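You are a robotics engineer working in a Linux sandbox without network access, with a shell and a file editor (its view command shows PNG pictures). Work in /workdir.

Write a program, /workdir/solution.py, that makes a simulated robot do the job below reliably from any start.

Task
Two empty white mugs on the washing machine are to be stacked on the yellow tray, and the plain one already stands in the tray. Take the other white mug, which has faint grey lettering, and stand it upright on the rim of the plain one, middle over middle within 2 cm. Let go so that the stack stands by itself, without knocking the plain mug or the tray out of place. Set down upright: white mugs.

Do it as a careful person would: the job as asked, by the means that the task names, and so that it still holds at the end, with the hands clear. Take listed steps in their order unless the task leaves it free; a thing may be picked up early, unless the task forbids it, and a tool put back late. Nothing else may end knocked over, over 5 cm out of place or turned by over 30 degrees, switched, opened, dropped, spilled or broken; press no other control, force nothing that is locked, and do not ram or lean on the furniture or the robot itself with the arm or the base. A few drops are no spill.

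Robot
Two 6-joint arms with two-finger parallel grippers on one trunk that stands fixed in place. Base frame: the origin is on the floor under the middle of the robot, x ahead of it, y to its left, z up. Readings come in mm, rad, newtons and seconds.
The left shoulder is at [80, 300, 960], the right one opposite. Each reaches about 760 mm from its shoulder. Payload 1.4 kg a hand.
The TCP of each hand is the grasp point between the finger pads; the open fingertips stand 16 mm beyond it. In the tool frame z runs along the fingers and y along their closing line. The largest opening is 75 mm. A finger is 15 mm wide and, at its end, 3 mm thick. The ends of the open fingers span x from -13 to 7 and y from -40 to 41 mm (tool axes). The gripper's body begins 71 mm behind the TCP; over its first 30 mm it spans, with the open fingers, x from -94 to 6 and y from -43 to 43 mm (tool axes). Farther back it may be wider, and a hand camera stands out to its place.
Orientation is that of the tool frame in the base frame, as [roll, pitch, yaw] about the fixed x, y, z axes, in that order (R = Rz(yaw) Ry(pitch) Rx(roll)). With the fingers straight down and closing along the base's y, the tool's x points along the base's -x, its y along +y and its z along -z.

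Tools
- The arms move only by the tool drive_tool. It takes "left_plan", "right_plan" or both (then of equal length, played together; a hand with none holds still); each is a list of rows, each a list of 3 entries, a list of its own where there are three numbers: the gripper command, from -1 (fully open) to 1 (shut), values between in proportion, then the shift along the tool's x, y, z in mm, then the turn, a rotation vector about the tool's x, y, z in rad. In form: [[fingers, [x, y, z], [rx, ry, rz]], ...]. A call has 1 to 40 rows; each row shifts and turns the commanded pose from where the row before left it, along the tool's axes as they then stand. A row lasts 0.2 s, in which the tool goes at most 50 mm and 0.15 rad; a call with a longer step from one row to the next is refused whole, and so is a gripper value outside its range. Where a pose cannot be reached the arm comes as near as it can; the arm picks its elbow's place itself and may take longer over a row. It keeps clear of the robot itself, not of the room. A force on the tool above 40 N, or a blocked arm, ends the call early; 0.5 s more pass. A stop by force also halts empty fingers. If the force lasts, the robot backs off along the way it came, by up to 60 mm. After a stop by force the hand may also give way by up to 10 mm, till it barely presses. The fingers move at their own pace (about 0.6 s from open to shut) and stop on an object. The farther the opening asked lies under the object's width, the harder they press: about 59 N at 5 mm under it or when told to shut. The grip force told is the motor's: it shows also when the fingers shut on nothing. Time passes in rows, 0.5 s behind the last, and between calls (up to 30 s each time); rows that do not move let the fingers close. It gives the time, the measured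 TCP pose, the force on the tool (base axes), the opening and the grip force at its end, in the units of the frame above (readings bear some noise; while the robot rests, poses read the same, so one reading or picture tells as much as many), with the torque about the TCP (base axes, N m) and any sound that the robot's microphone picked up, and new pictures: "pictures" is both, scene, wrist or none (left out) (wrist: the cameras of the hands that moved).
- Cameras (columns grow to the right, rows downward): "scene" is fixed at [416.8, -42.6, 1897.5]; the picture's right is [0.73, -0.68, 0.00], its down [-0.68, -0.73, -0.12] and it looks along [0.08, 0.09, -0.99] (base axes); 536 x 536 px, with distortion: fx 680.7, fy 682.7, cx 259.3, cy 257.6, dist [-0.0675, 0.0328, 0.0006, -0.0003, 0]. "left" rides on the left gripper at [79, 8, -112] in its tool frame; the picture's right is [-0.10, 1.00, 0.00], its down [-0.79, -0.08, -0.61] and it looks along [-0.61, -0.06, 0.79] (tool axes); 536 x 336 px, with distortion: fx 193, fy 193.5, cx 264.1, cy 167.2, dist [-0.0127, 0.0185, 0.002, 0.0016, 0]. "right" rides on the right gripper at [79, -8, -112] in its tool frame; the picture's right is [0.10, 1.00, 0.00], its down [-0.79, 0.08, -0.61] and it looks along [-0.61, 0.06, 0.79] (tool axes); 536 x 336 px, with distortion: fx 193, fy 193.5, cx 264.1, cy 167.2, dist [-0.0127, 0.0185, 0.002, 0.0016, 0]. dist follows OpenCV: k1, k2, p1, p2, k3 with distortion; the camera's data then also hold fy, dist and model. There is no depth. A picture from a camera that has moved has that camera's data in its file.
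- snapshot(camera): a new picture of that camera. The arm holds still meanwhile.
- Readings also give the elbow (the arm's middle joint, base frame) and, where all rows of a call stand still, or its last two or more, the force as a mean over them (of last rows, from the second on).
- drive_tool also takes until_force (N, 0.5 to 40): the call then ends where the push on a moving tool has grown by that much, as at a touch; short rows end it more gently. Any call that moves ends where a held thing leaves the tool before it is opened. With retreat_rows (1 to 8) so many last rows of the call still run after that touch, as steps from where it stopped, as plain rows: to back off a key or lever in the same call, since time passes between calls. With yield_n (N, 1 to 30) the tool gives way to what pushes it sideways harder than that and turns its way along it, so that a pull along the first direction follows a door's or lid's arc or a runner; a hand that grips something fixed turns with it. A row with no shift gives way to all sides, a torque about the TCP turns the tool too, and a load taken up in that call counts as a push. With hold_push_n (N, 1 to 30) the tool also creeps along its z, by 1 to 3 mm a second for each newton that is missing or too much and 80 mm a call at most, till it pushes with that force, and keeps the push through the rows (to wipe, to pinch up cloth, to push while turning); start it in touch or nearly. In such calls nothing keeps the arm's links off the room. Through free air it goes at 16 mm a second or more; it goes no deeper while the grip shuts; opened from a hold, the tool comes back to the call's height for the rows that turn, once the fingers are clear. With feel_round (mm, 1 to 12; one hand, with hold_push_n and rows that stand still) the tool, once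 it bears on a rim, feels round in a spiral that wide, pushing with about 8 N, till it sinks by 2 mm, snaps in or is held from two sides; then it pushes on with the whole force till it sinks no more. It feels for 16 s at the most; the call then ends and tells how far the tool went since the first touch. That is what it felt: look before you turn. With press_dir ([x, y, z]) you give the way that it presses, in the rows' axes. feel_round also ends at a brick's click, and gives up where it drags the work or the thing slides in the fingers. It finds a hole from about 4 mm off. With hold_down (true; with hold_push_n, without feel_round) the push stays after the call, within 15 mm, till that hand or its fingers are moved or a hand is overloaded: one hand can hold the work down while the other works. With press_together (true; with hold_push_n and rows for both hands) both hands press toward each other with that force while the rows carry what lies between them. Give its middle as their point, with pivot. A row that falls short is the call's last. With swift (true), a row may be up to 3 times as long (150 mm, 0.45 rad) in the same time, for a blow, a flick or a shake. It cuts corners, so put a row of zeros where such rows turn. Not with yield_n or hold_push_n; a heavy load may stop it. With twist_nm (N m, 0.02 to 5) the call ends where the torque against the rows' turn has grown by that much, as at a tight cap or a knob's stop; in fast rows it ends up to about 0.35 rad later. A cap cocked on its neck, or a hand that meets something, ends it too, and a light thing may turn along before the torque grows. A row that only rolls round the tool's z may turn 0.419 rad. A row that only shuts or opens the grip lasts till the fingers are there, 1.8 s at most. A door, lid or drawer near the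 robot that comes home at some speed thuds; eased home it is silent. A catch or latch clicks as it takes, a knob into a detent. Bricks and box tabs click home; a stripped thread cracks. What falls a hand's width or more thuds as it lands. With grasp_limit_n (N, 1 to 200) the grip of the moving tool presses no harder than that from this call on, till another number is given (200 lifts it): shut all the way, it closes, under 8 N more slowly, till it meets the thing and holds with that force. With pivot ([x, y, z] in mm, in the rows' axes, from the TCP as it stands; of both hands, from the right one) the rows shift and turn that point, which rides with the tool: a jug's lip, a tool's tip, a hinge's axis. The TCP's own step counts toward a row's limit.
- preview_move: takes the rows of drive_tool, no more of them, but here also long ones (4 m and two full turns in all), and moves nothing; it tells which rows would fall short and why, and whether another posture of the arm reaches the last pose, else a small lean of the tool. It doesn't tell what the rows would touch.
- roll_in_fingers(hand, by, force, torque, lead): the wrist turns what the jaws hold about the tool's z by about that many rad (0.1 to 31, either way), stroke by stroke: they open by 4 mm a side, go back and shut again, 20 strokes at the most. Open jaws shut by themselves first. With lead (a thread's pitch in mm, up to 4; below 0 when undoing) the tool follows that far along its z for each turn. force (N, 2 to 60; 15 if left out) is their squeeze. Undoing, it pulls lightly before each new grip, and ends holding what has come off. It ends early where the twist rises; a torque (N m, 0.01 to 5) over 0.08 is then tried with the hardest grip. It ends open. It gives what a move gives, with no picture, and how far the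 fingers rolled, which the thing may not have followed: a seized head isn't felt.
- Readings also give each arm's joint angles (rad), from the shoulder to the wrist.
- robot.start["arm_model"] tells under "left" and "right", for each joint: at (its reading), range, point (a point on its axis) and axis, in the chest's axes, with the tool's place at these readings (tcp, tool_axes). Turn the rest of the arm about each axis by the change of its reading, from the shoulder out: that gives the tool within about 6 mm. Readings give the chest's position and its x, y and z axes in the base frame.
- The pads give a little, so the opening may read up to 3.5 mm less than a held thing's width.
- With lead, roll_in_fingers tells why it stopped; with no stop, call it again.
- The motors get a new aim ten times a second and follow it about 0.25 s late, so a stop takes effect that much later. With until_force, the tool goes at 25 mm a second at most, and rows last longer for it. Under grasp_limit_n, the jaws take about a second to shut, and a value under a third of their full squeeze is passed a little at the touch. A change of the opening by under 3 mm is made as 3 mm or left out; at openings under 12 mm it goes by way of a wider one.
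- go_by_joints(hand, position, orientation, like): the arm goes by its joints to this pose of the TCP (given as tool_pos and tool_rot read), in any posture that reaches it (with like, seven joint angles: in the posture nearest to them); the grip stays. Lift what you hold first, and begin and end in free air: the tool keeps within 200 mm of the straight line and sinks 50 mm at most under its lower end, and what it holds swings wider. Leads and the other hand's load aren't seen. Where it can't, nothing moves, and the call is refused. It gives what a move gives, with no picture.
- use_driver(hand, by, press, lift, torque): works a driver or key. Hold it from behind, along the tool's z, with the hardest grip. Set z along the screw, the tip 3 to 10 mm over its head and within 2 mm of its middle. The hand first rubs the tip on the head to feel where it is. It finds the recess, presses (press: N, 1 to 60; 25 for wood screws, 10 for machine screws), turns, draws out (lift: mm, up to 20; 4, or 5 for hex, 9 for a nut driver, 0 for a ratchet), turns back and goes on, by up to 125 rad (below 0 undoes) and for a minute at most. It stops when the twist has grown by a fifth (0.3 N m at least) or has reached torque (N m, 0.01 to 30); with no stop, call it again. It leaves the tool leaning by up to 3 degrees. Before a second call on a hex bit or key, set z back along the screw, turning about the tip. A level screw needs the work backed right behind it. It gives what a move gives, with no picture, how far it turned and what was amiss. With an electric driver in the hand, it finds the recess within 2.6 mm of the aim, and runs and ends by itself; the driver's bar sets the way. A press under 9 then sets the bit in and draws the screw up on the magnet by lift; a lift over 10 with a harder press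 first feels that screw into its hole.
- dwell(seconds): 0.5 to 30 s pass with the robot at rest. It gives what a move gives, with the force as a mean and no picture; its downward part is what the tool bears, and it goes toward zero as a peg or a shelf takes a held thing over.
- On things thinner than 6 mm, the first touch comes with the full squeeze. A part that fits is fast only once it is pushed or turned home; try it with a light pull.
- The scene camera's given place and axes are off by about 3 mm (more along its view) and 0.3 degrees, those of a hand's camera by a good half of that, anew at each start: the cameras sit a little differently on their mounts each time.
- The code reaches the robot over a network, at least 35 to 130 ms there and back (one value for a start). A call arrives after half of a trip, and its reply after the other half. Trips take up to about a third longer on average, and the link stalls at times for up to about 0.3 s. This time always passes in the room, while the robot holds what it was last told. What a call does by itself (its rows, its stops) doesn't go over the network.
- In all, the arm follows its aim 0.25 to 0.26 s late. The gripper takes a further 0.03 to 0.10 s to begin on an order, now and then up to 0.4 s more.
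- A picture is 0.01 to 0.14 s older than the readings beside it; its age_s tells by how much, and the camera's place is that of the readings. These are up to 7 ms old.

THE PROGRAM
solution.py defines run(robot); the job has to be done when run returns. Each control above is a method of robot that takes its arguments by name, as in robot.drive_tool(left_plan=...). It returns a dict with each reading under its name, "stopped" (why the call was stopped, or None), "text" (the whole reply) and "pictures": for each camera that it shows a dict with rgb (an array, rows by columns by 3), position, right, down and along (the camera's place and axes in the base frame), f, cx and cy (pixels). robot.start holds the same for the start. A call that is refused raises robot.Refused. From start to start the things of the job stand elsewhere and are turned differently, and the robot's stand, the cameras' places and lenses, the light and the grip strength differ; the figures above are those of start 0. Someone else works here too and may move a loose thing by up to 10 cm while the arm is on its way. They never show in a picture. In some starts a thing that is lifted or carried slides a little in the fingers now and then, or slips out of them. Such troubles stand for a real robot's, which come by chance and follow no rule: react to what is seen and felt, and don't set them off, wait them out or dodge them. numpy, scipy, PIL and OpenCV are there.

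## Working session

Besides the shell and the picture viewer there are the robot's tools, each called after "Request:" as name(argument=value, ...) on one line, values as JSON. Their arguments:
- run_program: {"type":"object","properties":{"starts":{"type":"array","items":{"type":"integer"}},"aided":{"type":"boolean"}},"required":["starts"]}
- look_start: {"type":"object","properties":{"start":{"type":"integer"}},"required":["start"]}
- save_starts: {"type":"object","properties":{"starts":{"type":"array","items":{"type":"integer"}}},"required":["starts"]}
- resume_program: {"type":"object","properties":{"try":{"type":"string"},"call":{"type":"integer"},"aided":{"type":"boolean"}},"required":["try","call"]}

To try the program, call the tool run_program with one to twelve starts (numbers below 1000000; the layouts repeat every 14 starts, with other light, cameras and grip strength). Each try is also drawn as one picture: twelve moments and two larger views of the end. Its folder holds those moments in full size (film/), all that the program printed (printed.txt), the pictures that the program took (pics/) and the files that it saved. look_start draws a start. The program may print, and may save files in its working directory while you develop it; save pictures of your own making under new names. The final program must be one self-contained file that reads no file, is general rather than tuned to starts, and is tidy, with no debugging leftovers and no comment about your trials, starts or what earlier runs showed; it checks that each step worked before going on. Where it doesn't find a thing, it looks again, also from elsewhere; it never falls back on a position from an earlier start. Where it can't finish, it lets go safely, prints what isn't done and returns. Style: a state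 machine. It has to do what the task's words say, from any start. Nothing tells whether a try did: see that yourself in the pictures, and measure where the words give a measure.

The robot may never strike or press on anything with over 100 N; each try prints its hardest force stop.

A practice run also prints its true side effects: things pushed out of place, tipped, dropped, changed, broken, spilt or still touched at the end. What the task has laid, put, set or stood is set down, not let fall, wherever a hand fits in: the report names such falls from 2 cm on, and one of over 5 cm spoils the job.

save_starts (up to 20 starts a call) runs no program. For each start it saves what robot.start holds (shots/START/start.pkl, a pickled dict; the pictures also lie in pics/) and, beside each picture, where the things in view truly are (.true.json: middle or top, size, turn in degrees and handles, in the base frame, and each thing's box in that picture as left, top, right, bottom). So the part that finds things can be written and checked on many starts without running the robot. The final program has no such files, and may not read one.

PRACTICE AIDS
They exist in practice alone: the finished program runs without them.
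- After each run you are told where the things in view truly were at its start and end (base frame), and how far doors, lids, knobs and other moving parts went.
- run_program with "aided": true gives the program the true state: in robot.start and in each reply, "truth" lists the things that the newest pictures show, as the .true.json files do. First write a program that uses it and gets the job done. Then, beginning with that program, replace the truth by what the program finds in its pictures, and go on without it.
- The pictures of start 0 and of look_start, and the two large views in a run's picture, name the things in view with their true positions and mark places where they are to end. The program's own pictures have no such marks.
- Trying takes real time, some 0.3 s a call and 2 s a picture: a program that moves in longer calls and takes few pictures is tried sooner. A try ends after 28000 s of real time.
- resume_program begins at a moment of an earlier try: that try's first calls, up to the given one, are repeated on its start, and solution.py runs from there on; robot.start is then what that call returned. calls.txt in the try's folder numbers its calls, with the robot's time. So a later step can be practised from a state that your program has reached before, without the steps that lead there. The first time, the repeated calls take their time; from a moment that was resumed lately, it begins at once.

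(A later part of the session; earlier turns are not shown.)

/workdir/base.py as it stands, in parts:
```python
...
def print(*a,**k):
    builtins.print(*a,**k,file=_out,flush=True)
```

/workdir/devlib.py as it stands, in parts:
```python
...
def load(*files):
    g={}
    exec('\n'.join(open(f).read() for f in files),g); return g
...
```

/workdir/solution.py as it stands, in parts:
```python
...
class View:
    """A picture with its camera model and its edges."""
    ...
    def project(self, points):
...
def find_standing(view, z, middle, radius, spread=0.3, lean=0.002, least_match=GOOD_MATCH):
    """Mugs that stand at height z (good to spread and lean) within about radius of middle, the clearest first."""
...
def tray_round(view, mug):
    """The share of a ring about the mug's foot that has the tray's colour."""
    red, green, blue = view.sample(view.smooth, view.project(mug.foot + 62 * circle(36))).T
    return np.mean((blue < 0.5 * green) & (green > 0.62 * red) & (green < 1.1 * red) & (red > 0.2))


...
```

Request:
run_program(starts=[300,301,302,303,304,305,306,307,308,309,310,311], aided=false)

```text
start 300: the program ran to its end; ended at 119 s after 98 calls; force stops 0; side effects: none; picture: runs/036_start300/film.png
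truly, at the start (base frame, mm): wrapped mug blank middle [535.0, -192.0, 898.0], turned 90.0 degrees; plain mug middle [517.0, 130.0, 902.0], turned 90.0 degrees; washing machine soap drawer middle [417.0, 236.0, 770.0], slid to 0.0 (shut 0.0, open 200.0); washing machine start button middle [334.0, -205.0, 760.0], slid to -0.0 (shut 0.0, open 2.0); tumble dryer start button middle [314.0, 435.0, 760.0], slid to -0.0 (shut 0.0, open 2.0); finished work tray middle [500.0, 130.0, 865.0], turned -180.0 degrees; washing machine power button middle [334.0, -100.0, 760.0], slid to -0.0 (shut 0.0, open 2.0); washing machine program dial middle [326.0, 55.0, 776.0], turned to -0.0 degrees (shut 0.0, open 315.0); tumble dryer power button middle [314.0, 540.0, 760.0], slid to -0.0 (shut 0.0, open 2.0); lint roller middle [470.0, 600.0, 876.0], turned 100.0 degrees; fabric softener middle [710.0, 170.0, 981.0], turned -100.0 degrees; laundry detergent middle [690.0, -70.0, 991.0], turned -90.0 degrees; lid middle [710.0, 170.0, 1098.0], turned -100.0 degrees; lid middle [690.0, -70.0, 1116.0], turned -90.0 degrees
truly, at the end (base frame, mm): wrapped mug blank middle [516.0, 135.0, 999.0], turned 112.0 degrees; plain mug middle [517.0, 130.0, 902.0], turned 90.0 degrees; tumble dryer start button middle [314.0, 435.0, 760.0], slid to -0.0 (shut 0.0, open 2.0); washing machine start button middle [334.0, -205.0, 760.0], slid to -0.0 (shut 0.0, open 2.0); washing machine soap drawer middle [417.0, 236.0, 770.0], slid to 0.0 (shut 0.0, open 200.0); finished work tray middle [500.0, 130.0, 865.0], turned -180.0 degrees; tumble dryer power button middle [314.0, 540.0, 760.0], slid to -0.0 (shut 0.0, open 2.0); washing machine power button middle [334.0, -100.0, 760.0], slid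 to -0.0 (shut 0.0, open 2.0); washing machine program dial middle [326.0, 55.0, 776.0], turned to -0.0 degrees (shut 0.0, open 315.0); lint roller middle [470.0, 600.0, 876.0], turned 100.0 degrees; fabric softener middle [710.0, 170.0, 981.0], turned -100.0 degrees; lid middle [710.0, 170.0, 1098.0], turned -100.0 degrees
truly, parts that move: washing machine soap drawer slides from 0 (shut) to 200 (open) mm: 0 at the start, 0 to 0 on the way, 0 at the end; washing machine start button slides from 0 (shut) to 2 (open) mm: -0 at the start, -0 to -0 on the way, -0 at the end; tumble dryer start button slides from 0 (shut) to 2 (open) mm: -0 at the start, -0 to -0 on the way, -0 at the end; washing machine power button slides from 0 (shut) to 2 (open) mm: -0 at the start, -0 to -0 on the way, -0 at the end; washing machine program dial turns from 0 (shut) to 315 (open) degrees: -0 at the start, -0 to -0 on the way, -0 at the end; tumble dryer power button slides from 0 (shut) to 2 (open) mm: -0 at the start, -0 to -0 on the way, -0 at the end
Setback: the hand's camera did not find the mug where it had been seen
Done: the mug stands on the plain one, 2 mm from its middle.

start 301: the program ran to its end; ended at 68 s after 50 calls; force stops 0; side effects: none; picture: runs/036_start301/film.png
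truly, at the start (base frame, mm): wrapped mug blank middle [380.0, -169.0, 898.0], turned 90.0 degrees; plain mug middle [517.0, 80.0, 902.0], turned 90.0 degrees; washing machine start button middle [334.0, -255.0, 760.0], slid to -0.0 (shut 0.0, open 2.0); washing machine soap drawer middle [417.0, 186.0, 770.0], slid to 0.0 (shut 0.0, open 200.0); washing machine power button middle [334.0, -150.0, 760.0], slid to -0.0 (shut 0.0, open 2.0); finished work tray middle [500.0, 80.0, 865.0], turned -180.0 degrees; lint roller middle [470.0, 550.0, 876.0], turned 100.0 degrees; washing machine program dial middle [326.0, 5.0, 776.0], turned to -0.0 degrees (shut 0.0, open 315.0); laundry detergent middle [690.0, -120.0, 991.0], turned -90.0 degrees; fabric softener middle [710.0, 120.0, 981.0], turned -100.0 degrees; lid middle [690.0, -120.0, 1116.0], turned -90.0 degrees; lid middle [710.0, 120.0, 1098.0], turned -100.0 degrees
truly, at the end (base frame, mm): wrapped mug blank middle [517.0, 78.0, 999.0], turned 85.0 degrees; plain mug middle [517.0, 80.0, 902.0], turned 90.0 degrees; washing machine start button middle [334.0, -255.0, 760.0], slid to -0.0 (shut 0.0, open 2.0); tumble dryer start button middle [314.0, 385.0, 760.0], slid to -0.0 (shut 0.0, open 2.0); washing machine soap drawer middle [417.0, 186.0, 770.0], slid to 0.0 (shut 0.0, open 200.0); washing machine power button middle [334.0, -150.0, 760.0], slid to -0.0 (shut 0.0, open 2.0); finished work tray middle [500.0, 80.0, 865.0], turned 180.0 degrees; washing machine program dial middle [326.0, 5.0, 776.0], turned to -0.0 degrees (shut 0.0, open 315.0); laundry detergent middle [690.0, -120.0, 991.0], turned -90.0 degrees; lid middle [690.0, -120.0, 1116.0], turned -90.0 degrees
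truly, parts that move: washing machine start button slides from 0 (shut) to 2 (open) mm: -0 at the start, -0 to -0 on the way, -0 at the end; washing machine soap drawer slides from 0 (shut) to 200 (open) mm: 0 at the start, 0 to 0 on the way, 0 at the end; washing machine power button slides from 0 (shut) to 2 (open) mm: -0 at the start, -0 to -0 on the way, -0 at the end; washing machine program dial turns from 0 (shut) to 315 (open) degrees: -0 at the start, -0 to -0 on the way, -0 at the end; tumble dryer start button slides from 0 (shut) to 2 (open) mm: -0 at the start, -0 to -0 on the way, -0 at the end
Setback: the mug was lost from its place as the fingers came down
Done: the mug stands on the plain one, 1 mm from its middle.

start 302: the program ran to its end; ended at 61 s after 55 calls; force stops 0; side effects: none; picture: runs/036_start302/film.png
truly, at the start (base frame, mm): wrapped mug blank middle [546.0, -137.0, 898.0], turned 90.0 degrees; plain mug middle [567.0, 80.0, 902.0], turned 90.0 degrees; washing machine start button middle [384.0, -255.0, 760.0], slid to -0.0 (shut 0.0, open 2.0); tumble dryer start button middle [364.0, 385.0, 760.0], slid to -0.0 (shut 0.0, open 2.0); washing machine soap drawer middle [467.0, 186.0, 770.0], slid to 0.0 (shut 0.0, open 200.0); washing machine power button middle [384.0, -150.0, 760.0], slid to -0.0 (shut 0.0, open 2.0); tumble dryer power button middle [364.0, 490.0, 760.0], slid to -0.0 (shut 0.0, open 2.0); finished work tray middle [550.0, 80.0, 865.0], turned -180.0 degrees; lint roller middle [520.0, 550.0, 876.0], turned 100.0 degrees; washing machine program dial middle [376.0, 5.0, 776.0], turned to -0.0 degrees (shut 0.0, open 315.0); laundry detergent middle [740.0, -120.0, 991.0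], turned -90.0 degrees; fabric softener middle [760.0, 120.0, 981.0], turned -100.0 degrees
truly, at the end (base frame, mm): wrapped mug blank middle [564.0, 85.0, 999.0], turned 105.0 degrees; plain mug middle [567.0, 80.0, 902.0], turned 90.0 degrees; washing machine start button middle [384.0, -255.0, 760.0], slid to -0.0 (shut 0.0, open 2.0); washing machine soap drawer middle [467.0, 186.0, 770.0], slid to 0.0 (shut 0.0, open 200.0); washing machine power button middle [384.0, -150.0, 760.0], slid to -0.0 (shut 0.0, open 2.0); lint roller middle [520.0, 550.0, 876.0], turned 100.0 degrees; finished work tray middle [550.0, 80.0, 865.0], turned 180.0 degrees; washing machine program dial middle [376.0, 5.0, 776.0], turned to -0.0 degrees (shut 0.0, open 315.0)
truly, parts that move: washing machine start button slides from 0 (shut) to 2 (open) mm: -0 at the start, -0 to -0 on the way, -0 at the end; tumble dryer start button slides from 0 (shut) to 2 (open) mm: -0 at the start, -0 to -0 on the way, -0 at the end; washing machine soap drawer slides from 0 (shut) to 200 (open) mm: 0 at the start, 0 to 0 on the way, 0 at the end; washing machine power button slides from 0 (shut) to 2 (open) mm: -0 at the start, -0 to -0 on the way, -0 at the end; tumble dryer power button slides from 0 (shut) to 2 (open) mm: -0 at the start, -0 to -0 on the way, -0 at the end; washing machine program dial turns from 0 (shut) to 315 (open) degrees: -0 at the start, -0 to -0 on the way, -0 at the end
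Done: the mug stands on the plain one, 3 mm from its middle.

start 303: the program ran to its end; ended at 95 s after 74 calls; force stops 0; side effects: none; picture: runs/036_start303/film.png
truly, at the start (base frame, mm): wrapped mug blank middle [542.0, -67.0, 898.0], turned 90.0 degrees; plain mug middle [517.0, 130.0, 902.0], turned 90.0 degrees; washing machine soap drawer middle [417.0, 236.0, 770.0], slid to 0.0 (shut 0.0, open 200.0); washing machine start button middle [334.0, -205.0, 760.0], slid to -0.0 (shut 0.0, open 2.0); finished work tray middle [500.0, 130.0, 865.0], turned -180.0 degrees; tumble dryer start button middle [314.0, 435.0, 760.0], slid to -0.0 (shut 0.0, open 2.0); washing machine power button middle [334.0, -100.0, 760.0], slid to -0.0 (shut 0.0, open 2.0); washing machine program dial middle [326.0, 55.0, 776.0], turned to -0.0 degrees (shut 0.0, open 315.0); fabric softener middle [710.0, 170.0, 981.0], turned -100.0 degrees; lint roller middle [470.0, 600.0, 876.0], turned 100.0 degrees; laundry detergent middle [690.0, -70.0, 991.0], turned -90.0 degrees; lid middle [710.0, 170.0, 1098.0], turned -100.0 degrees; lid middle [690.0, -70.0, 1116.0], turned -90.0 degrees
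truly, at the end (base frame, mm): wrapped mug blank middle [515.0, 132.0, 999.0], turned 97.0 degrees; plain mug middle [517.0, 130.0, 902.0], turned 90.0 degrees; washing machine start button middle [334.0, -205.0, 760.0], slid to -0.0 (shut 0.0, open 2.0); washing machine soap drawer middle [417.0, 236.0, 770.0], slid to 0.0 (shut 0.0, open 200.0); finished work tray middle [500.0, 130.0, 865.0], turned 180.0 degrees; washing machine power button middle [334.0, -100.0, 760.0], slid to -0.0 (shut 0.0, open 2.0); washing machine program dial middle [326.0, 55.0, 776.0], turned to -0.0 degrees (shut 0.0, open 315.0); lint roller middle [470.0, 600.0, 876.0], turned 100.0 degrees; fabric softener middle [710.0, 170.0, 981.0], turned -100.0 degrees; lid middle [710.0, 170.0, 1098.0], turned -100.0 degrees
truly, parts that move: washing machine soap drawer slides from 0 (shut) to 200 (open) mm: 0 at the start, 0 to 0 on the way, 0 at the end; washing machine start button slides from 0 (shut) to 2 (open) mm: -0 at the start, -0 to -0 on the way, -0 at the end; tumble dryer start button slides from 0 (shut) to 2 (open) mm: -0 at the start, -0 to -0 on the way, -0 at the end; washing machine power button slides from 0 (shut) to 2 (open) mm: -0 at the start, -0 to -0 on the way, -0 at the end; washing machine program dial turns from 0 (shut) to 315 (open) degrees: -0 at the start, -0 to -0 on the way, -0 at the end
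Setback: the hand's camera did not find the mug where it had been seen
Setback: the arm halted (stopped in row 8 (left hand): the held thing left the tool; the commanded pose is now the measured one)
Done: the mug stands on the plain one, 2 mm from its middle.

start 304: the program ran to its end; ended at 59 s after 47 calls; force stops 0; side effects: none; picture: runs/036_start304/film.png
truly, at the start (base frame, mm): wrapped mug blank middle [471.0, -188.0, 898.0], turned 93.0 degrees; plain mug middle [567.0, 80.0, 902.0], turned 90.0 degrees; washing machine start button middle [384.0, -255.0, 760.0], slid to -0.0 (shut 0.0, open 2.0); tumble dryer start button middle [364.0, 385.0, 760.0], slid to -0.0 (shut 0.0, open 2.0); washing machine soap drawer middle [467.0, 186.0, 770.0], slid to 0.0 (shut 0.0, open 200.0); washing machine power button middle [384.0, -150.0, 760.0], slid to -0.0 (shut 0.0, open 2.0); tumble dryer power button middle [364.0, 490.0, 760.0], slid to -0.0 (shut 0.0, open 2.0); finished work tray middle [550.0, 80.0, 865.0], turned -180.0 degrees; lint roller middle [520.0, 550.0, 876.0], turned 100.0 degrees; washing machine program dial middle [376.0, 5.0, 776.0], turned to -0.0 degrees (shut 0.0, open 315.0); laundry detergent middle [740.0, -120.0, 991.0], turned -90.0 degrees; fabric softener middle [760.0, 120.0, 981.0], turned -100.0 degrees; lid middle [740.0, -120.0, 1116.0], turned -90.0 degrees
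truly, at the end (base frame, mm): wrapped mug blank middle [565.0, 81.0, 999.0], turned 96.0 degrees; plain mug middle [567.0, 80.0, 902.0], turned 90.0 degrees; washing machine start button middle [384.0, -255.0, 760.0], slid to -0.0 (shut 0.0, open 2.0); washing machine power button middle [384.0, -150.0, 760.0], slid to -0.0 (shut 0.0, open 2.0); washing machine soap drawer middle [467.0, 186.0, 770.0], slid to 0.0 (shut 0.0, open 200.0); finished work tray middle [550.0, 80.0, 865.0], turned -180.0 degrees; washing machine program dial middle [376.0, 5.0, 776.0], turned to -0.0 degrees (shut 0.0, open 315.0)
truly, parts that move: washing machine start button slides from 0 (shut) to 2 (open) mm: -0 at the start, -0 to -0 on the way, -0 at the end; tumble dryer start button slides from 0 (shut) to 2 (open) mm: -0 at the start, -0 to -0 on the way, -0 at the end; washing machine soap drawer slides from 0 (shut) to 200 (open) mm: 0 at the start, 0 to 0 on the way, 0 at the end; washing machine power button slides from 0 (shut) to 2 (open) mm: -0 at the start, -0 to -0 on the way, -0 at the end; tumble dryer power button slides from 0 (shut) to 2 (open) mm: -0 at the start, -0 to -0 on the way, -0 at the end; washing machine program dial turns from 0 (shut) to 315 (open) degrees: -0 at the start, -0 to -0 on the way, -0 at the end
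Done: the mug stands on the plain one, 2 mm from its middle.

start 305: the program ran to its end; ended at 52 s after 40 calls; force stops 0; side effects: none; picture: runs/036_start305/film.png
truly, at the start (base frame, mm): wrapped mug blank middle [572.0, -87.0, 898.0], turned 90.0 degrees; plain mug middle [617.0, 180.0, 902.0], turned 90.0 degrees; washing machine soap drawer middle [517.0, 286.0, 770.0], slid to 0.0 (shut 0.0, open 200.0); washing machine start button middle [434.0, -155.0, 760.0], slid to -0.0 (shut 0.0, open 2.0); washing machine program dial middle [426.0, 105.0, 776.0], turned to -0.0 degrees (shut 0.0, open 315.0); tumble dryer start button middle [414.0, 485.0, 760.0], slid to -0.0 (shut 0.0, open 2.0); finished work tray middle [600.0, 180.0, 865.0], turned -180.0 degrees; washing machine power button middle [434.0, -50.0, 760.0], slid to -0.0 (shut 0.0, open 2.0); tumble dryer power button middle [414.0, 590.0, 760.0], slid to -0.0 (shut 0.0, open 2.0); lint roller middle [570.0, 650.0, 876.0], turned 100.0 degrees; fabric softener middle [810.0, 220.0, 981.0], turned -100.0 degrees
truly, at the end (base frame, mm): wrapped mug blank middle [616.0, 187.0, 999.0], turned 114.0 degrees; plain mug middle [617.0, 180.0, 902.0], turned 90.0 degrees; washing machine soap drawer middle [517.0, 286.0, 770.0], slid to 0.0 (shut 0.0, open 200.0); washing machine start button middle [434.0, -155.0, 760.0], slid to -0.0 (shut 0.0, open 2.0); washing machine program dial middle [426.0, 105.0, 776.0], turned to -0.0 degrees (shut 0.0, open 315.0); finished work tray middle [600.0, 180.0, 865.0], turned -180.0 degrees; washing machine power button middle [434.0, -50.0, 760.0], slid to -0.0 (shut 0.0, open 2.0)
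truly, parts that move: washing machine soap drawer slides from 0 (shut) to 200 (open) mm: 0 at the start, 0 to 0 on the way, 0 at the end; washing machine start button slides from 0 (shut) to 2 (open) mm: -0 at the start, -0 to -0 on the way, -0 at the end; washing machine program dial turns from 0 (shut) to 315 (open) degrees: -0 at the start, -0 to -0 on the way, -0 at the end; tumble dryer start button slides from 0 (shut) to 2 (open) mm: -0 at the start, -0 to -0 on the way, -0 at the end; washing machine power button slides from 0 (shut) to 2 (open) mm: -0 at the start, -0 to -0 on the way, -0 at the end; tumble dryer power button slides from 0 (shut) to 2 (open) mm: -0 at the start, -0 to -0 on the way, -0 at the end
Done: the mug stands on the plain one, 1 mm from its middle.

start 306: the program ran to its end; ended at 83 s after 60 calls; force stops 0; side effects: none; picture: runs/036_start306/film.png
truly, at the start (base frame, mm): wrapped mug blank middle [508.0, -48.0, 898.0], turned 90.0 degrees; plain mug middle [517.0, 130.0, 902.0], turned 90.0 degrees; washing machine soap drawer middle [417.0, 236.0, 770.0], slid to 0.0 (shut 0.0, open 200.0); washing machine start button middle [334.0, -205.0, 760.0], slid to -0.0 (shut 0.0, open 2.0); finished work tray middle [500.0, 130.0, 865.0], turned -180.0 degrees; washing machine power button middle [334.0, -100.0, 760.0], slid to -0.0 (shut 0.0, open 2.0); washing machine program dial middle [326.0, 55.0, 776.0], turned to -0.0 degrees (shut 0.0, open 315.0); fabric softener middle [710.0, 170.0, 981.0], turned -100.0 degrees; lint roller middle [470.0, 600.0, 876.0], turned 100.0 degrees; laundry detergent middle [690.0, -70.0, 991.0], turned -90.0 degrees; lid middle [710.0, 170.0, 1098.0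], turned -100.0 degrees; lid middle [690.0, -70.0, 1116.0], turned -90.0 degrees
truly, at the end (base frame, mm): wrapped mug blank middle [518.0, 136.0, 999.0], turned 103.0 degrees; plain mug middle [517.0, 130.0, 902.0], turned 90.0 degrees; washing machine soap drawer middle [417.0, 236.0, 770.0], slid to 0.0 (shut 0.0, open 200.0); washing machine start button middle [334.0, -205.0, 760.0], slid to -0.0 (shut 0.0, open 2.0); finished work tray middle [500.0, 130.0, 865.0], turned -180.0 degrees; washing machine power button middle [334.0, -100.0, 760.0], slid to -0.0 (shut 0.0, open 2.0); washing machine program dial middle [326.0, 55.0, 776.0], turned to -0.0 degrees (shut 0.0, open 315.0); fabric softener middle [710.0, 170.0, 981.0], turned -100.0 degrees; lid middle [710.0, 170.0, 1098.0], turned -100.0 degrees
truly, parts that move: washing machine soap drawer slides from 0 (shut) to 200 (open) mm: 0 at the start, 0 to 0 on the way, 0 at the end; washing machine start button slides from 0 (shut) to 2 (open) mm: -0 at the start, -0 to -0 on the way, -0 at the end; washing machine power button slides from 0 (shut) to 2 (open) mm: -0 at the start, -0 to -0 on the way, -0 at the end; washing machine program dial turns from 0 (shut) to 315 (open) degrees: -0 at the start, -0 to -0 on the way, -0 at the end
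Setback: the mug was lost from its place as the fingers came down
Done: the mug stands on the plain one, 3 mm from its middle.

start 307: the program ran to its end; ended at 117 s after 91 calls; force stops 0; side effects: none; picture: runs/036_start307/film.png
truly, at the start (base frame, mm): wrapped mug blank middle [419.0, -178.0, 898.0], turned 90.0 degrees; plain mug middle [517.0, 80.0, 902.0], turned 90.0 degrees; washing machine start button middle [334.0, -255.0, 760.0], slid to -0.0 (shut 0.0, open 2.0); washing machine soap drawer middle [417.0, 186.0, 770.0], slid to 0.0 (shut 0.0, open 200.0); washing machine power button middle [334.0, -150.0, 760.0], slid to -0.0 (shut 0.0, open 2.0); finished work tray middle [500.0, 80.0, 865.0], turned -180.0 degrees; lint roller middle [470.0, 550.0, 876.0], turned 100.0 degrees; washing machine program dial middle [326.0, 5.0, 776.0], turned to -0.0 degrees (shut 0.0, open 315.0); laundry detergent middle [690.0, -120.0, 991.0], turned -90.0 degrees; fabric softener middle [710.0, 120.0, 981.0], turned -100.0 degrees; lid middle [690.0, -120.0, 1116.0], turned -90.0 degrees
truly, at the end (base frame, mm): wrapped mug blank middle [517.0, 84.0, 999.0], turned 106.0 degrees; plain mug middle [517.0, 80.0, 902.0], turned 90.0 degrees; washing machine start button middle [334.0, -255.0, 760.0], slid to -0.0 (shut 0.0, open 2.0); washing machine soap drawer middle [417.0, 186.0, 770.0], slid to 0.0 (shut 0.0, open 200.0); washing machine power button middle [334.0, -150.0, 760.0], slid to -0.0 (shut 0.0, open 2.0); finished work tray middle [500.0, 80.0, 865.0], turned 180.0 degrees; washing machine program dial middle [326.0, 5.0, 776.0], turned to -0.0 degrees (shut 0.0, open 315.0); laundry detergent middle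 [690.0, -120.0, 991.0], turned -90.0 degrees
truly, parts that move: washing machine start button slides from 0 (shut) to 2 (open) mm: -0 at the start, -0 to -0 on the way, -0 at the end; washing machine soap drawer slides from 0 (shut) to 200 (open) mm: 0 at the start, 0 to 0 on the way, 0 at the end; washing machine power button slides from 0 (shut) to 2 (open) mm: -0 at the start, -0 to -0 on the way, -0 at the end; washing machine program dial turns from 0 (shut) to 315 (open) degrees: -0 at the start, -0 to -0 on the way, -0 at the end
Setback: the mug was lost from its place as the fingers came down
Done: the mug stands on the plain one, 1 mm from its middle.

start 308: the program ran to its end; ended at 60 s after 45 calls; force stops 0; side effects: none; picture: runs/036_start308/film.png
truly, at the start (base frame, mm): wrapped mug blank middle [582.0, -97.0, 898.0], turned 90.0 degrees; plain mug middle [617.0, 130.0, 902.0], turned 90.0 degrees; washing machine start button middle [434.0, -205.0, 760.0], slid to -0.0 (shut 0.0, open 2.0); washing machine soap drawer middle [517.0, 236.0, 770.0], slid to 0.0 (shut 0.0, open 200.0); tumble dryer start button middle [414.0, 435.0, 760.0], slid to -0.0 (shut 0.0, open 2.0); washing machine power button middle [434.0, -100.0, 760.0], slid to -0.0 (shut 0.0, open 2.0); finished work tray middle [600.0, 130.0, 865.0], turned -180.0 degrees; washing machine program dial middle [426.0, 55.0, 776.0], turned to -0.0 degrees (shut 0.0, open 315.0); tumble dryer power button middle [414.0, 540.0, 760.0], slid to -0.0 (shut 0.0, open 2.0); lint roller middle [570.0, 600.0, 876.0], turned 100.0 degrees; tumble dryer program dial middle [406.0, 695.0, 776.0], turned to -0.0 degrees (shut 0.0, open 315.0); fabric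 softener middle [810.0, 170.0, 981.0], turned -100.0 degrees
truly, at the end (base frame, mm): wrapped mug blank middle [614.0, 140.0, 999.0], turned 123.0 degrees; plain mug middle [617.0, 130.0, 902.0], turned 90.0 degrees; washing machine soap drawer middle [517.0, 236.0, 770.0], slid to 0.0 (shut 0.0, open 200.0); washing machine start button middle [434.0, -205.0, 760.0], slid to -0.0 (shut 0.0, open 2.0); washing machine program dial middle [426.0, 55.0, 776.0], turned to -0.0 degrees (shut 0.0, open 315.0); washing machine power button middle [434.0, -100.0, 760.0], slid to -0.0 (shut 0.0, open 2.0); finished work tray middle [600.0, 130.0, 865.0], turned -180.0 degrees; lint roller middle [570.0, 600.0, 876.0], turned 100.0 degrees
truly, parts that move: washing machine start button slides from 0 (shut) to 2 (open) mm: -0 at the start, -0 to -0 on the way, -0 at the end; washing machine soap drawer slides from 0 (shut) to 200 (open) mm: 0 at the start, 0 to 0 on the way, 0 at the end; tumble dryer start button slides from 0 (shut) to 2 (open) mm: -0 at the start, -0 to -0 on the way, -0 at the end; washing machine power button slides from 0 (shut) to 2 (open) mm: -0 at the start, -0 to -0 on the way, -0 at the end; washing machine program dial turns from 0 (shut) to 315 (open) degrees: -0 at the start, -0 to -0 on the way, -0 at the end; tumble dryer power button slides from 0 (shut) to 2 (open) mm: -0 at the start, -0 to -0 on the way, -0 at the end; tumble dryer program dial turns from 0 (shut) to 315 (open) degrees: -0 at the start, -0 to -0 on the way, -0 at the end
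Done: the mug stands on the plain one, 1 mm from its middle.

start 309: the program ran to its end; ended at 138 s after 113 calls; force stops 0; side effects: none; picture: runs/036_start309/film.png
truly, at the start (base frame, mm): wrapped mug blank middle [484.0, -225.0, 898.0], turned 90.0 degrees; plain mug middle [517.0, 80.0, 902.0], turned 90.0 degrees; washing machine start button middle [334.0, -255.0, 760.0], slid to -0.0 (shut 0.0, open 2.0); washing machine soap drawer middle [417.0, 186.0, 770.0], slid to 0.0 (shut 0.0, open 200.0); tumble dryer start button middle [314.0, 385.0, 760.0], slid to -0.0 (shut 0.0, open 2.0); washing machine power button middle [334.0, -150.0, 760.0], slid to -0.0 (shut 0.0, open 2.0); tumble dryer power button middle [314.0, 490.0, 760.0], slid to -0.0 (shut 0.0, open 2.0); finished work tray middle [500.0, 80.0, 865.0], turned -180.0 degrees; lint roller middle [470.0, 550.0, 876.0], turned 100.0 degrees; washing machine program dial middle [326.0, 5.0, 776.0], turned to -0.0 degrees (shut 0.0, open 315.0); fabric softener middle [710.0, 120.0, 981.0], turned -100.0 degrees; lid middle [710.0, 120.0, 1098.0], turned -100.0 degrees; laundry detergent middle [690.0, -120.0, 991.0], turned -90.0 degrees
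truly, at the end (base frame, mm): wrapped mug blank middle [518.0, 85.0, 999.0], turned 106.0 degrees; plain mug middle [517.0, 80.0, 902.0], turned 90.0 degrees; washing machine start button middle [334.0, -255.0, 760.0], slid to -0.0 (shut 0.0, open 2.0); washing machine soap drawer middle [417.0, 186.0, 770.0], slid to 0.0 (shut 0.0, open 200.0); washing machine power button middle [334.0, -150.0, 760.0], slid to -0.0 (shut 0.0, open 2.0); finished work tray middle [500.0, 80.0, 865.0], turned 180.0 degrees; washing machine program dial middle [326.0, 5.0, 776.0], turned to -0.0 degrees (shut 0.0, open 315.0); laundry detergent middle [690.0, -120.0, 991.0], turned -90.0 degrees
truly, parts that move: washing machine start button slides from 0 (shut) to 2 (open) mm: -0 at the start, -0 to -0 on the way, -0 at the end; washing machine soap drawer slides from 0 (shut) to 200 (open) mm: 0 at the start, 0 to 0 on the way, 0 at the end; tumble dryer start button slides from 0 (shut) to 2 (open) mm: -0 at the start, -0 to -0 on the way, -0 at the end; washing machine power button slides from 0 (shut) to 2 (open) mm: -0 at the start, -0 to -0 on the way, -0 at the end; tumble dryer power button slides from 0 (shut) to 2 (open) mm: -0 at the start, -0 to -0 on the way, -0 at the end; washing machine program dial turns from 0 (shut) to 315 (open) degrees: -0 at the start, -0 to -0 on the way, -0 at the end
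Setback: the mug slid too far in the fingers as it was lifted
Done: the mug stands on the plain one, 2 mm from its middle.

start 310: the program ran to its end; ended at 97 s after 77 calls; force stops 0; side effects: none; picture: runs/036_start310/film.png
truly, at the start (base frame, mm): wrapped mug blank middle [562.0, -200.0, 898.0], turned 90.0 degrees; plain mug middle [517.0, 130.0, 902.0], turned 90.0 degrees; washing machine soap drawer middle [417.0, 236.0, 770.0], slid to 0.0 (shut 0.0, open 200.0); washing machine start button middle [334.0, -205.0, 760.0], slid to -0.0 (shut 0.0, open 2.0); finished work tray middle [500.0, 130.0, 865.0], turned -180.0 degrees; washing machine power button middle [334.0, -100.0, 760.0], slid to -0.0 (shut 0.0, open 2.0); washing machine program dial middle [326.0, 55.0, 776.0], turned to -0.0 degrees (shut 0.0, open 315.0); lint roller middle [470.0, 600.0, 876.0], turned 100.0 degrees; fabric softener middle [710.0, 170.0, 981.0], turned -100.0 degrees; laundry detergent middle [690.0, -70.0, 991.0], turned -90.0 degrees; lid middle [710.0, 170.0, 1098.0], turned -100.0 degrees; lid middle [690.0, -70.0, 1116.0], turned -90.0 degrees
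truly, at the end (base frame, mm): wrapped mug blank middle [516.0, 128.0, 999.0], turned 86.0 degrees; plain mug middle [517.0, 130.0, 902.0], turned 90.0 degrees; washing machine soap drawer middle [417.0, 236.0, 770.0], slid to 0.0 (shut 0.0, open 200.0); washing machine start button middle [334.0, -205.0, 760.0], slid to -0.0 (shut 0.0, open 2.0); finished work tray middle [500.0, 130.0, 865.0], turned -180.0 degrees; washing machine power button middle [334.0, -100.0, 760.0], slid to -0.0 (shut 0.0, open 2.0); washing machine program dial middle [326.0, 55.0, 776.0], turned to -0.0 degrees (shut 0.0, open 315.0); fabric softener middle [710.0, 170.0, 981.0], turned -100.0 degrees; lid middle [710.0, 170.0, 1098.0], turned -100.0 degrees
truly, parts that move: washing machine soap drawer slides from 0 (shut) to 200 (open) mm: 0 at the start, 0 to 0 on the way, 0 at the end; washing machine start button slides from 0 (shut) to 2 (open) mm: -0 at the start, -0 to -0 on the way, -0 at the end; washing machine power button slides from 0 (shut) to 2 (open) mm: -0 at the start, -0 to -0 on the way, -0 at the end; washing machine program dial turns from 0 (shut) to 315 (open) degrees: -0 at the start, -0 to -0 on the way, -0 at the end
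Done: the mug stands on the plain one, 1 mm from its middle.

start 311: the program ran to its end; ended at 64 s after 52 calls; force stops 0; side effects: none; picture: runs/036_start311/film.png
truly, at the start (base frame, mm): wrapped mug blank middle [591.0, -67.0, 898.0], turned 90.0 degrees; plain mug middle [567.0, 130.0, 902.0], turned 90.0 degrees; washing machine soap drawer middle [467.0, 236.0, 770.0], slid to 0.0 (shut 0.0, open 200.0); washing machine start button middle [384.0, -205.0, 760.0], slid to -0.0 (shut 0.0, open 2.0); tumble dryer start button middle [364.0, 435.0, 760.0], slid to -0.0 (shut 0.0, open 2.0); finished work tray middle [550.0, 130.0, 865.0], turned -180.0 degrees; washing machine power button middle [384.0, -100.0, 760.0], slid to -0.0 (shut 0.0, open 2.0); washing machine program dial middle [376.0, 55.0, 776.0], turned to -0.0 degrees (shut 0.0, open 315.0); tumble dryer power button middle [364.0, 540.0, 760.0], slid to -0.0 (shut 0.0, open 2.0); lint roller middle [520.0, 600.0, 876.0], turned 100.0 degrees; fabric softener middle [760.0, 170.0, 981.0], turned -100.0 degrees; laundry detergent middle [740.0, -70.0, 991.0], turned -90.0 degrees; lid middle [760.0, 170.0, 1098.0], turned -100.0 degrees
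truly, at the end (base frame, mm): wrapped mug blank middle [566.0, 134.0, 999.0], turned 98.0 degrees; plain mug middle [567.0, 130.0, 902.0], turned 90.0 degrees; washing machine start button middle [384.0, -205.0, 760.0], slid to -0.0 (shut 0.0, open 2.0); washing machine soap drawer middle [467.0, 236.0, 770.0], slid to 0.0 (shut 0.0, open 200.0); washing machine power button middle [384.0, -100.0, 760.0], slid to -0.0 (shut 0.0, open 2.0); finished work tray middle [550.0, 130.0, 865.0], turned -180.0 degrees; washing machine program dial middle [376.0, 55.0, 776.0], turned to -0.0 degrees (shut 0.0, open 315.0); lint roller middle [520.0, 600.0, 876.0], turned 100.0 degrees
truly, parts that move: washing machine soap drawer slides from 0 (shut) to 200 (open) mm: 0 at the start, 0 to 0 on the way, 0 at the end; washing machine start button slides from 0 (shut) to 2 (open) mm: -0 at the start, -0 to -0 on the way, -0 at the end; tumble dryer start button slides from 0 (shut) to 2 (open) mm: -0 at the start, -0 to -0 on the way, -0 at the end; washing machine power button slides from 0 (shut) to 2 (open) mm: -0 at the start, -0 to -0 on the way, -0 at the end; washing machine program dial turns from 0 (shut) to 315 (open) degrees: -0 at the start, -0 to -0 on the way, -0 at the end; tumble dryer power button slides from 0 (shut) to 2 (open) mm: -0 at the start, -0 to -0 on the way, -0 at the end
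Done: the mug stands on the plain one, 2 mm from its middle.
```

```bash
cd /workdir && cp solution.py bak/clean_v2.py && cat > chk.py <<'E'
import sys,glob,json,cv2,numpy as np
np.set_printoptions(precision=0,suppress=True)
import solution as S
tiles=[]
for d in sorted(glob.glob(f'runs/{sys.argv[1]}_*')):
    out=[]
    fs=sorted(glob.glob(d+'/pics/*_scene.png'))
    for f in fs[1:]:
        j=json.load(open(f[:-3]+'json')); j['rgb']=cv2.imread(f)[:,:,::-1]
        v=S.View(j)
        m=S.find_standing(v,850,S.WORK_MIDDLE,420)
        m=[x for x in m if S.tray_round(v,x)<0.3]
        if m: out.append('%s:%s'%(f[-13:-10],m[0].foot[:2]))
    print(d[5:],' '.join(out))
    c=v.project(np.array([[550.,100,950]]))[0]
    t=cv2.getRectSubPix(cv2.imread(fs[-1]),(220,220),tuple(map(float,c)))
    t=cv2.resize(t,(320,320),interpolation=cv2.INTER_CUBIC); cv2.putText(t,d[-3:],(4,22),0,0.7,(0,0,255),2); tiles.append(t)
while len(tiles)%4: tiles.append(tiles[0]*0)
cv2.imwrite('/tmp/ends.png',np.vstack([np.hstack(tiles[i:i+4]) for i in range(0,len(tiles),4)]))
E
python3 chk.py 036
```

```text
036_start300 003:[ 519. -195.] 056:[516. -80.] 063:[430. -99.]
036_start301 003:[ 365. -168.] 012:[ 456. -164.]
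036_start302 003:[ 524. -143.]
036_start303 003:[525. -66.] 008:[ 472. -105.] 031:[492. -78.]
036_start304 003:[ 457. -193.]
036_start305 003:[555. -87.]
036_start306 003:[489. -49.] 012:[ 495. -104.]
036_start307 003:[ 403. -180.] 014:[ 420. -238.] 038:[ 448. -147.] 059:[ 445. -142.]
036_start308 003:[563. -96.]
036_start309 003:[ 469. -225.] 044:[ 466. -224.] 065:[ 479. -130.] 087:[ 478. -126.]
036_start310 003:[ 544. -203.] 025:[ 458. -129.] 048:[ 456. -123.]
036_start311 003:[576. -66.]
```

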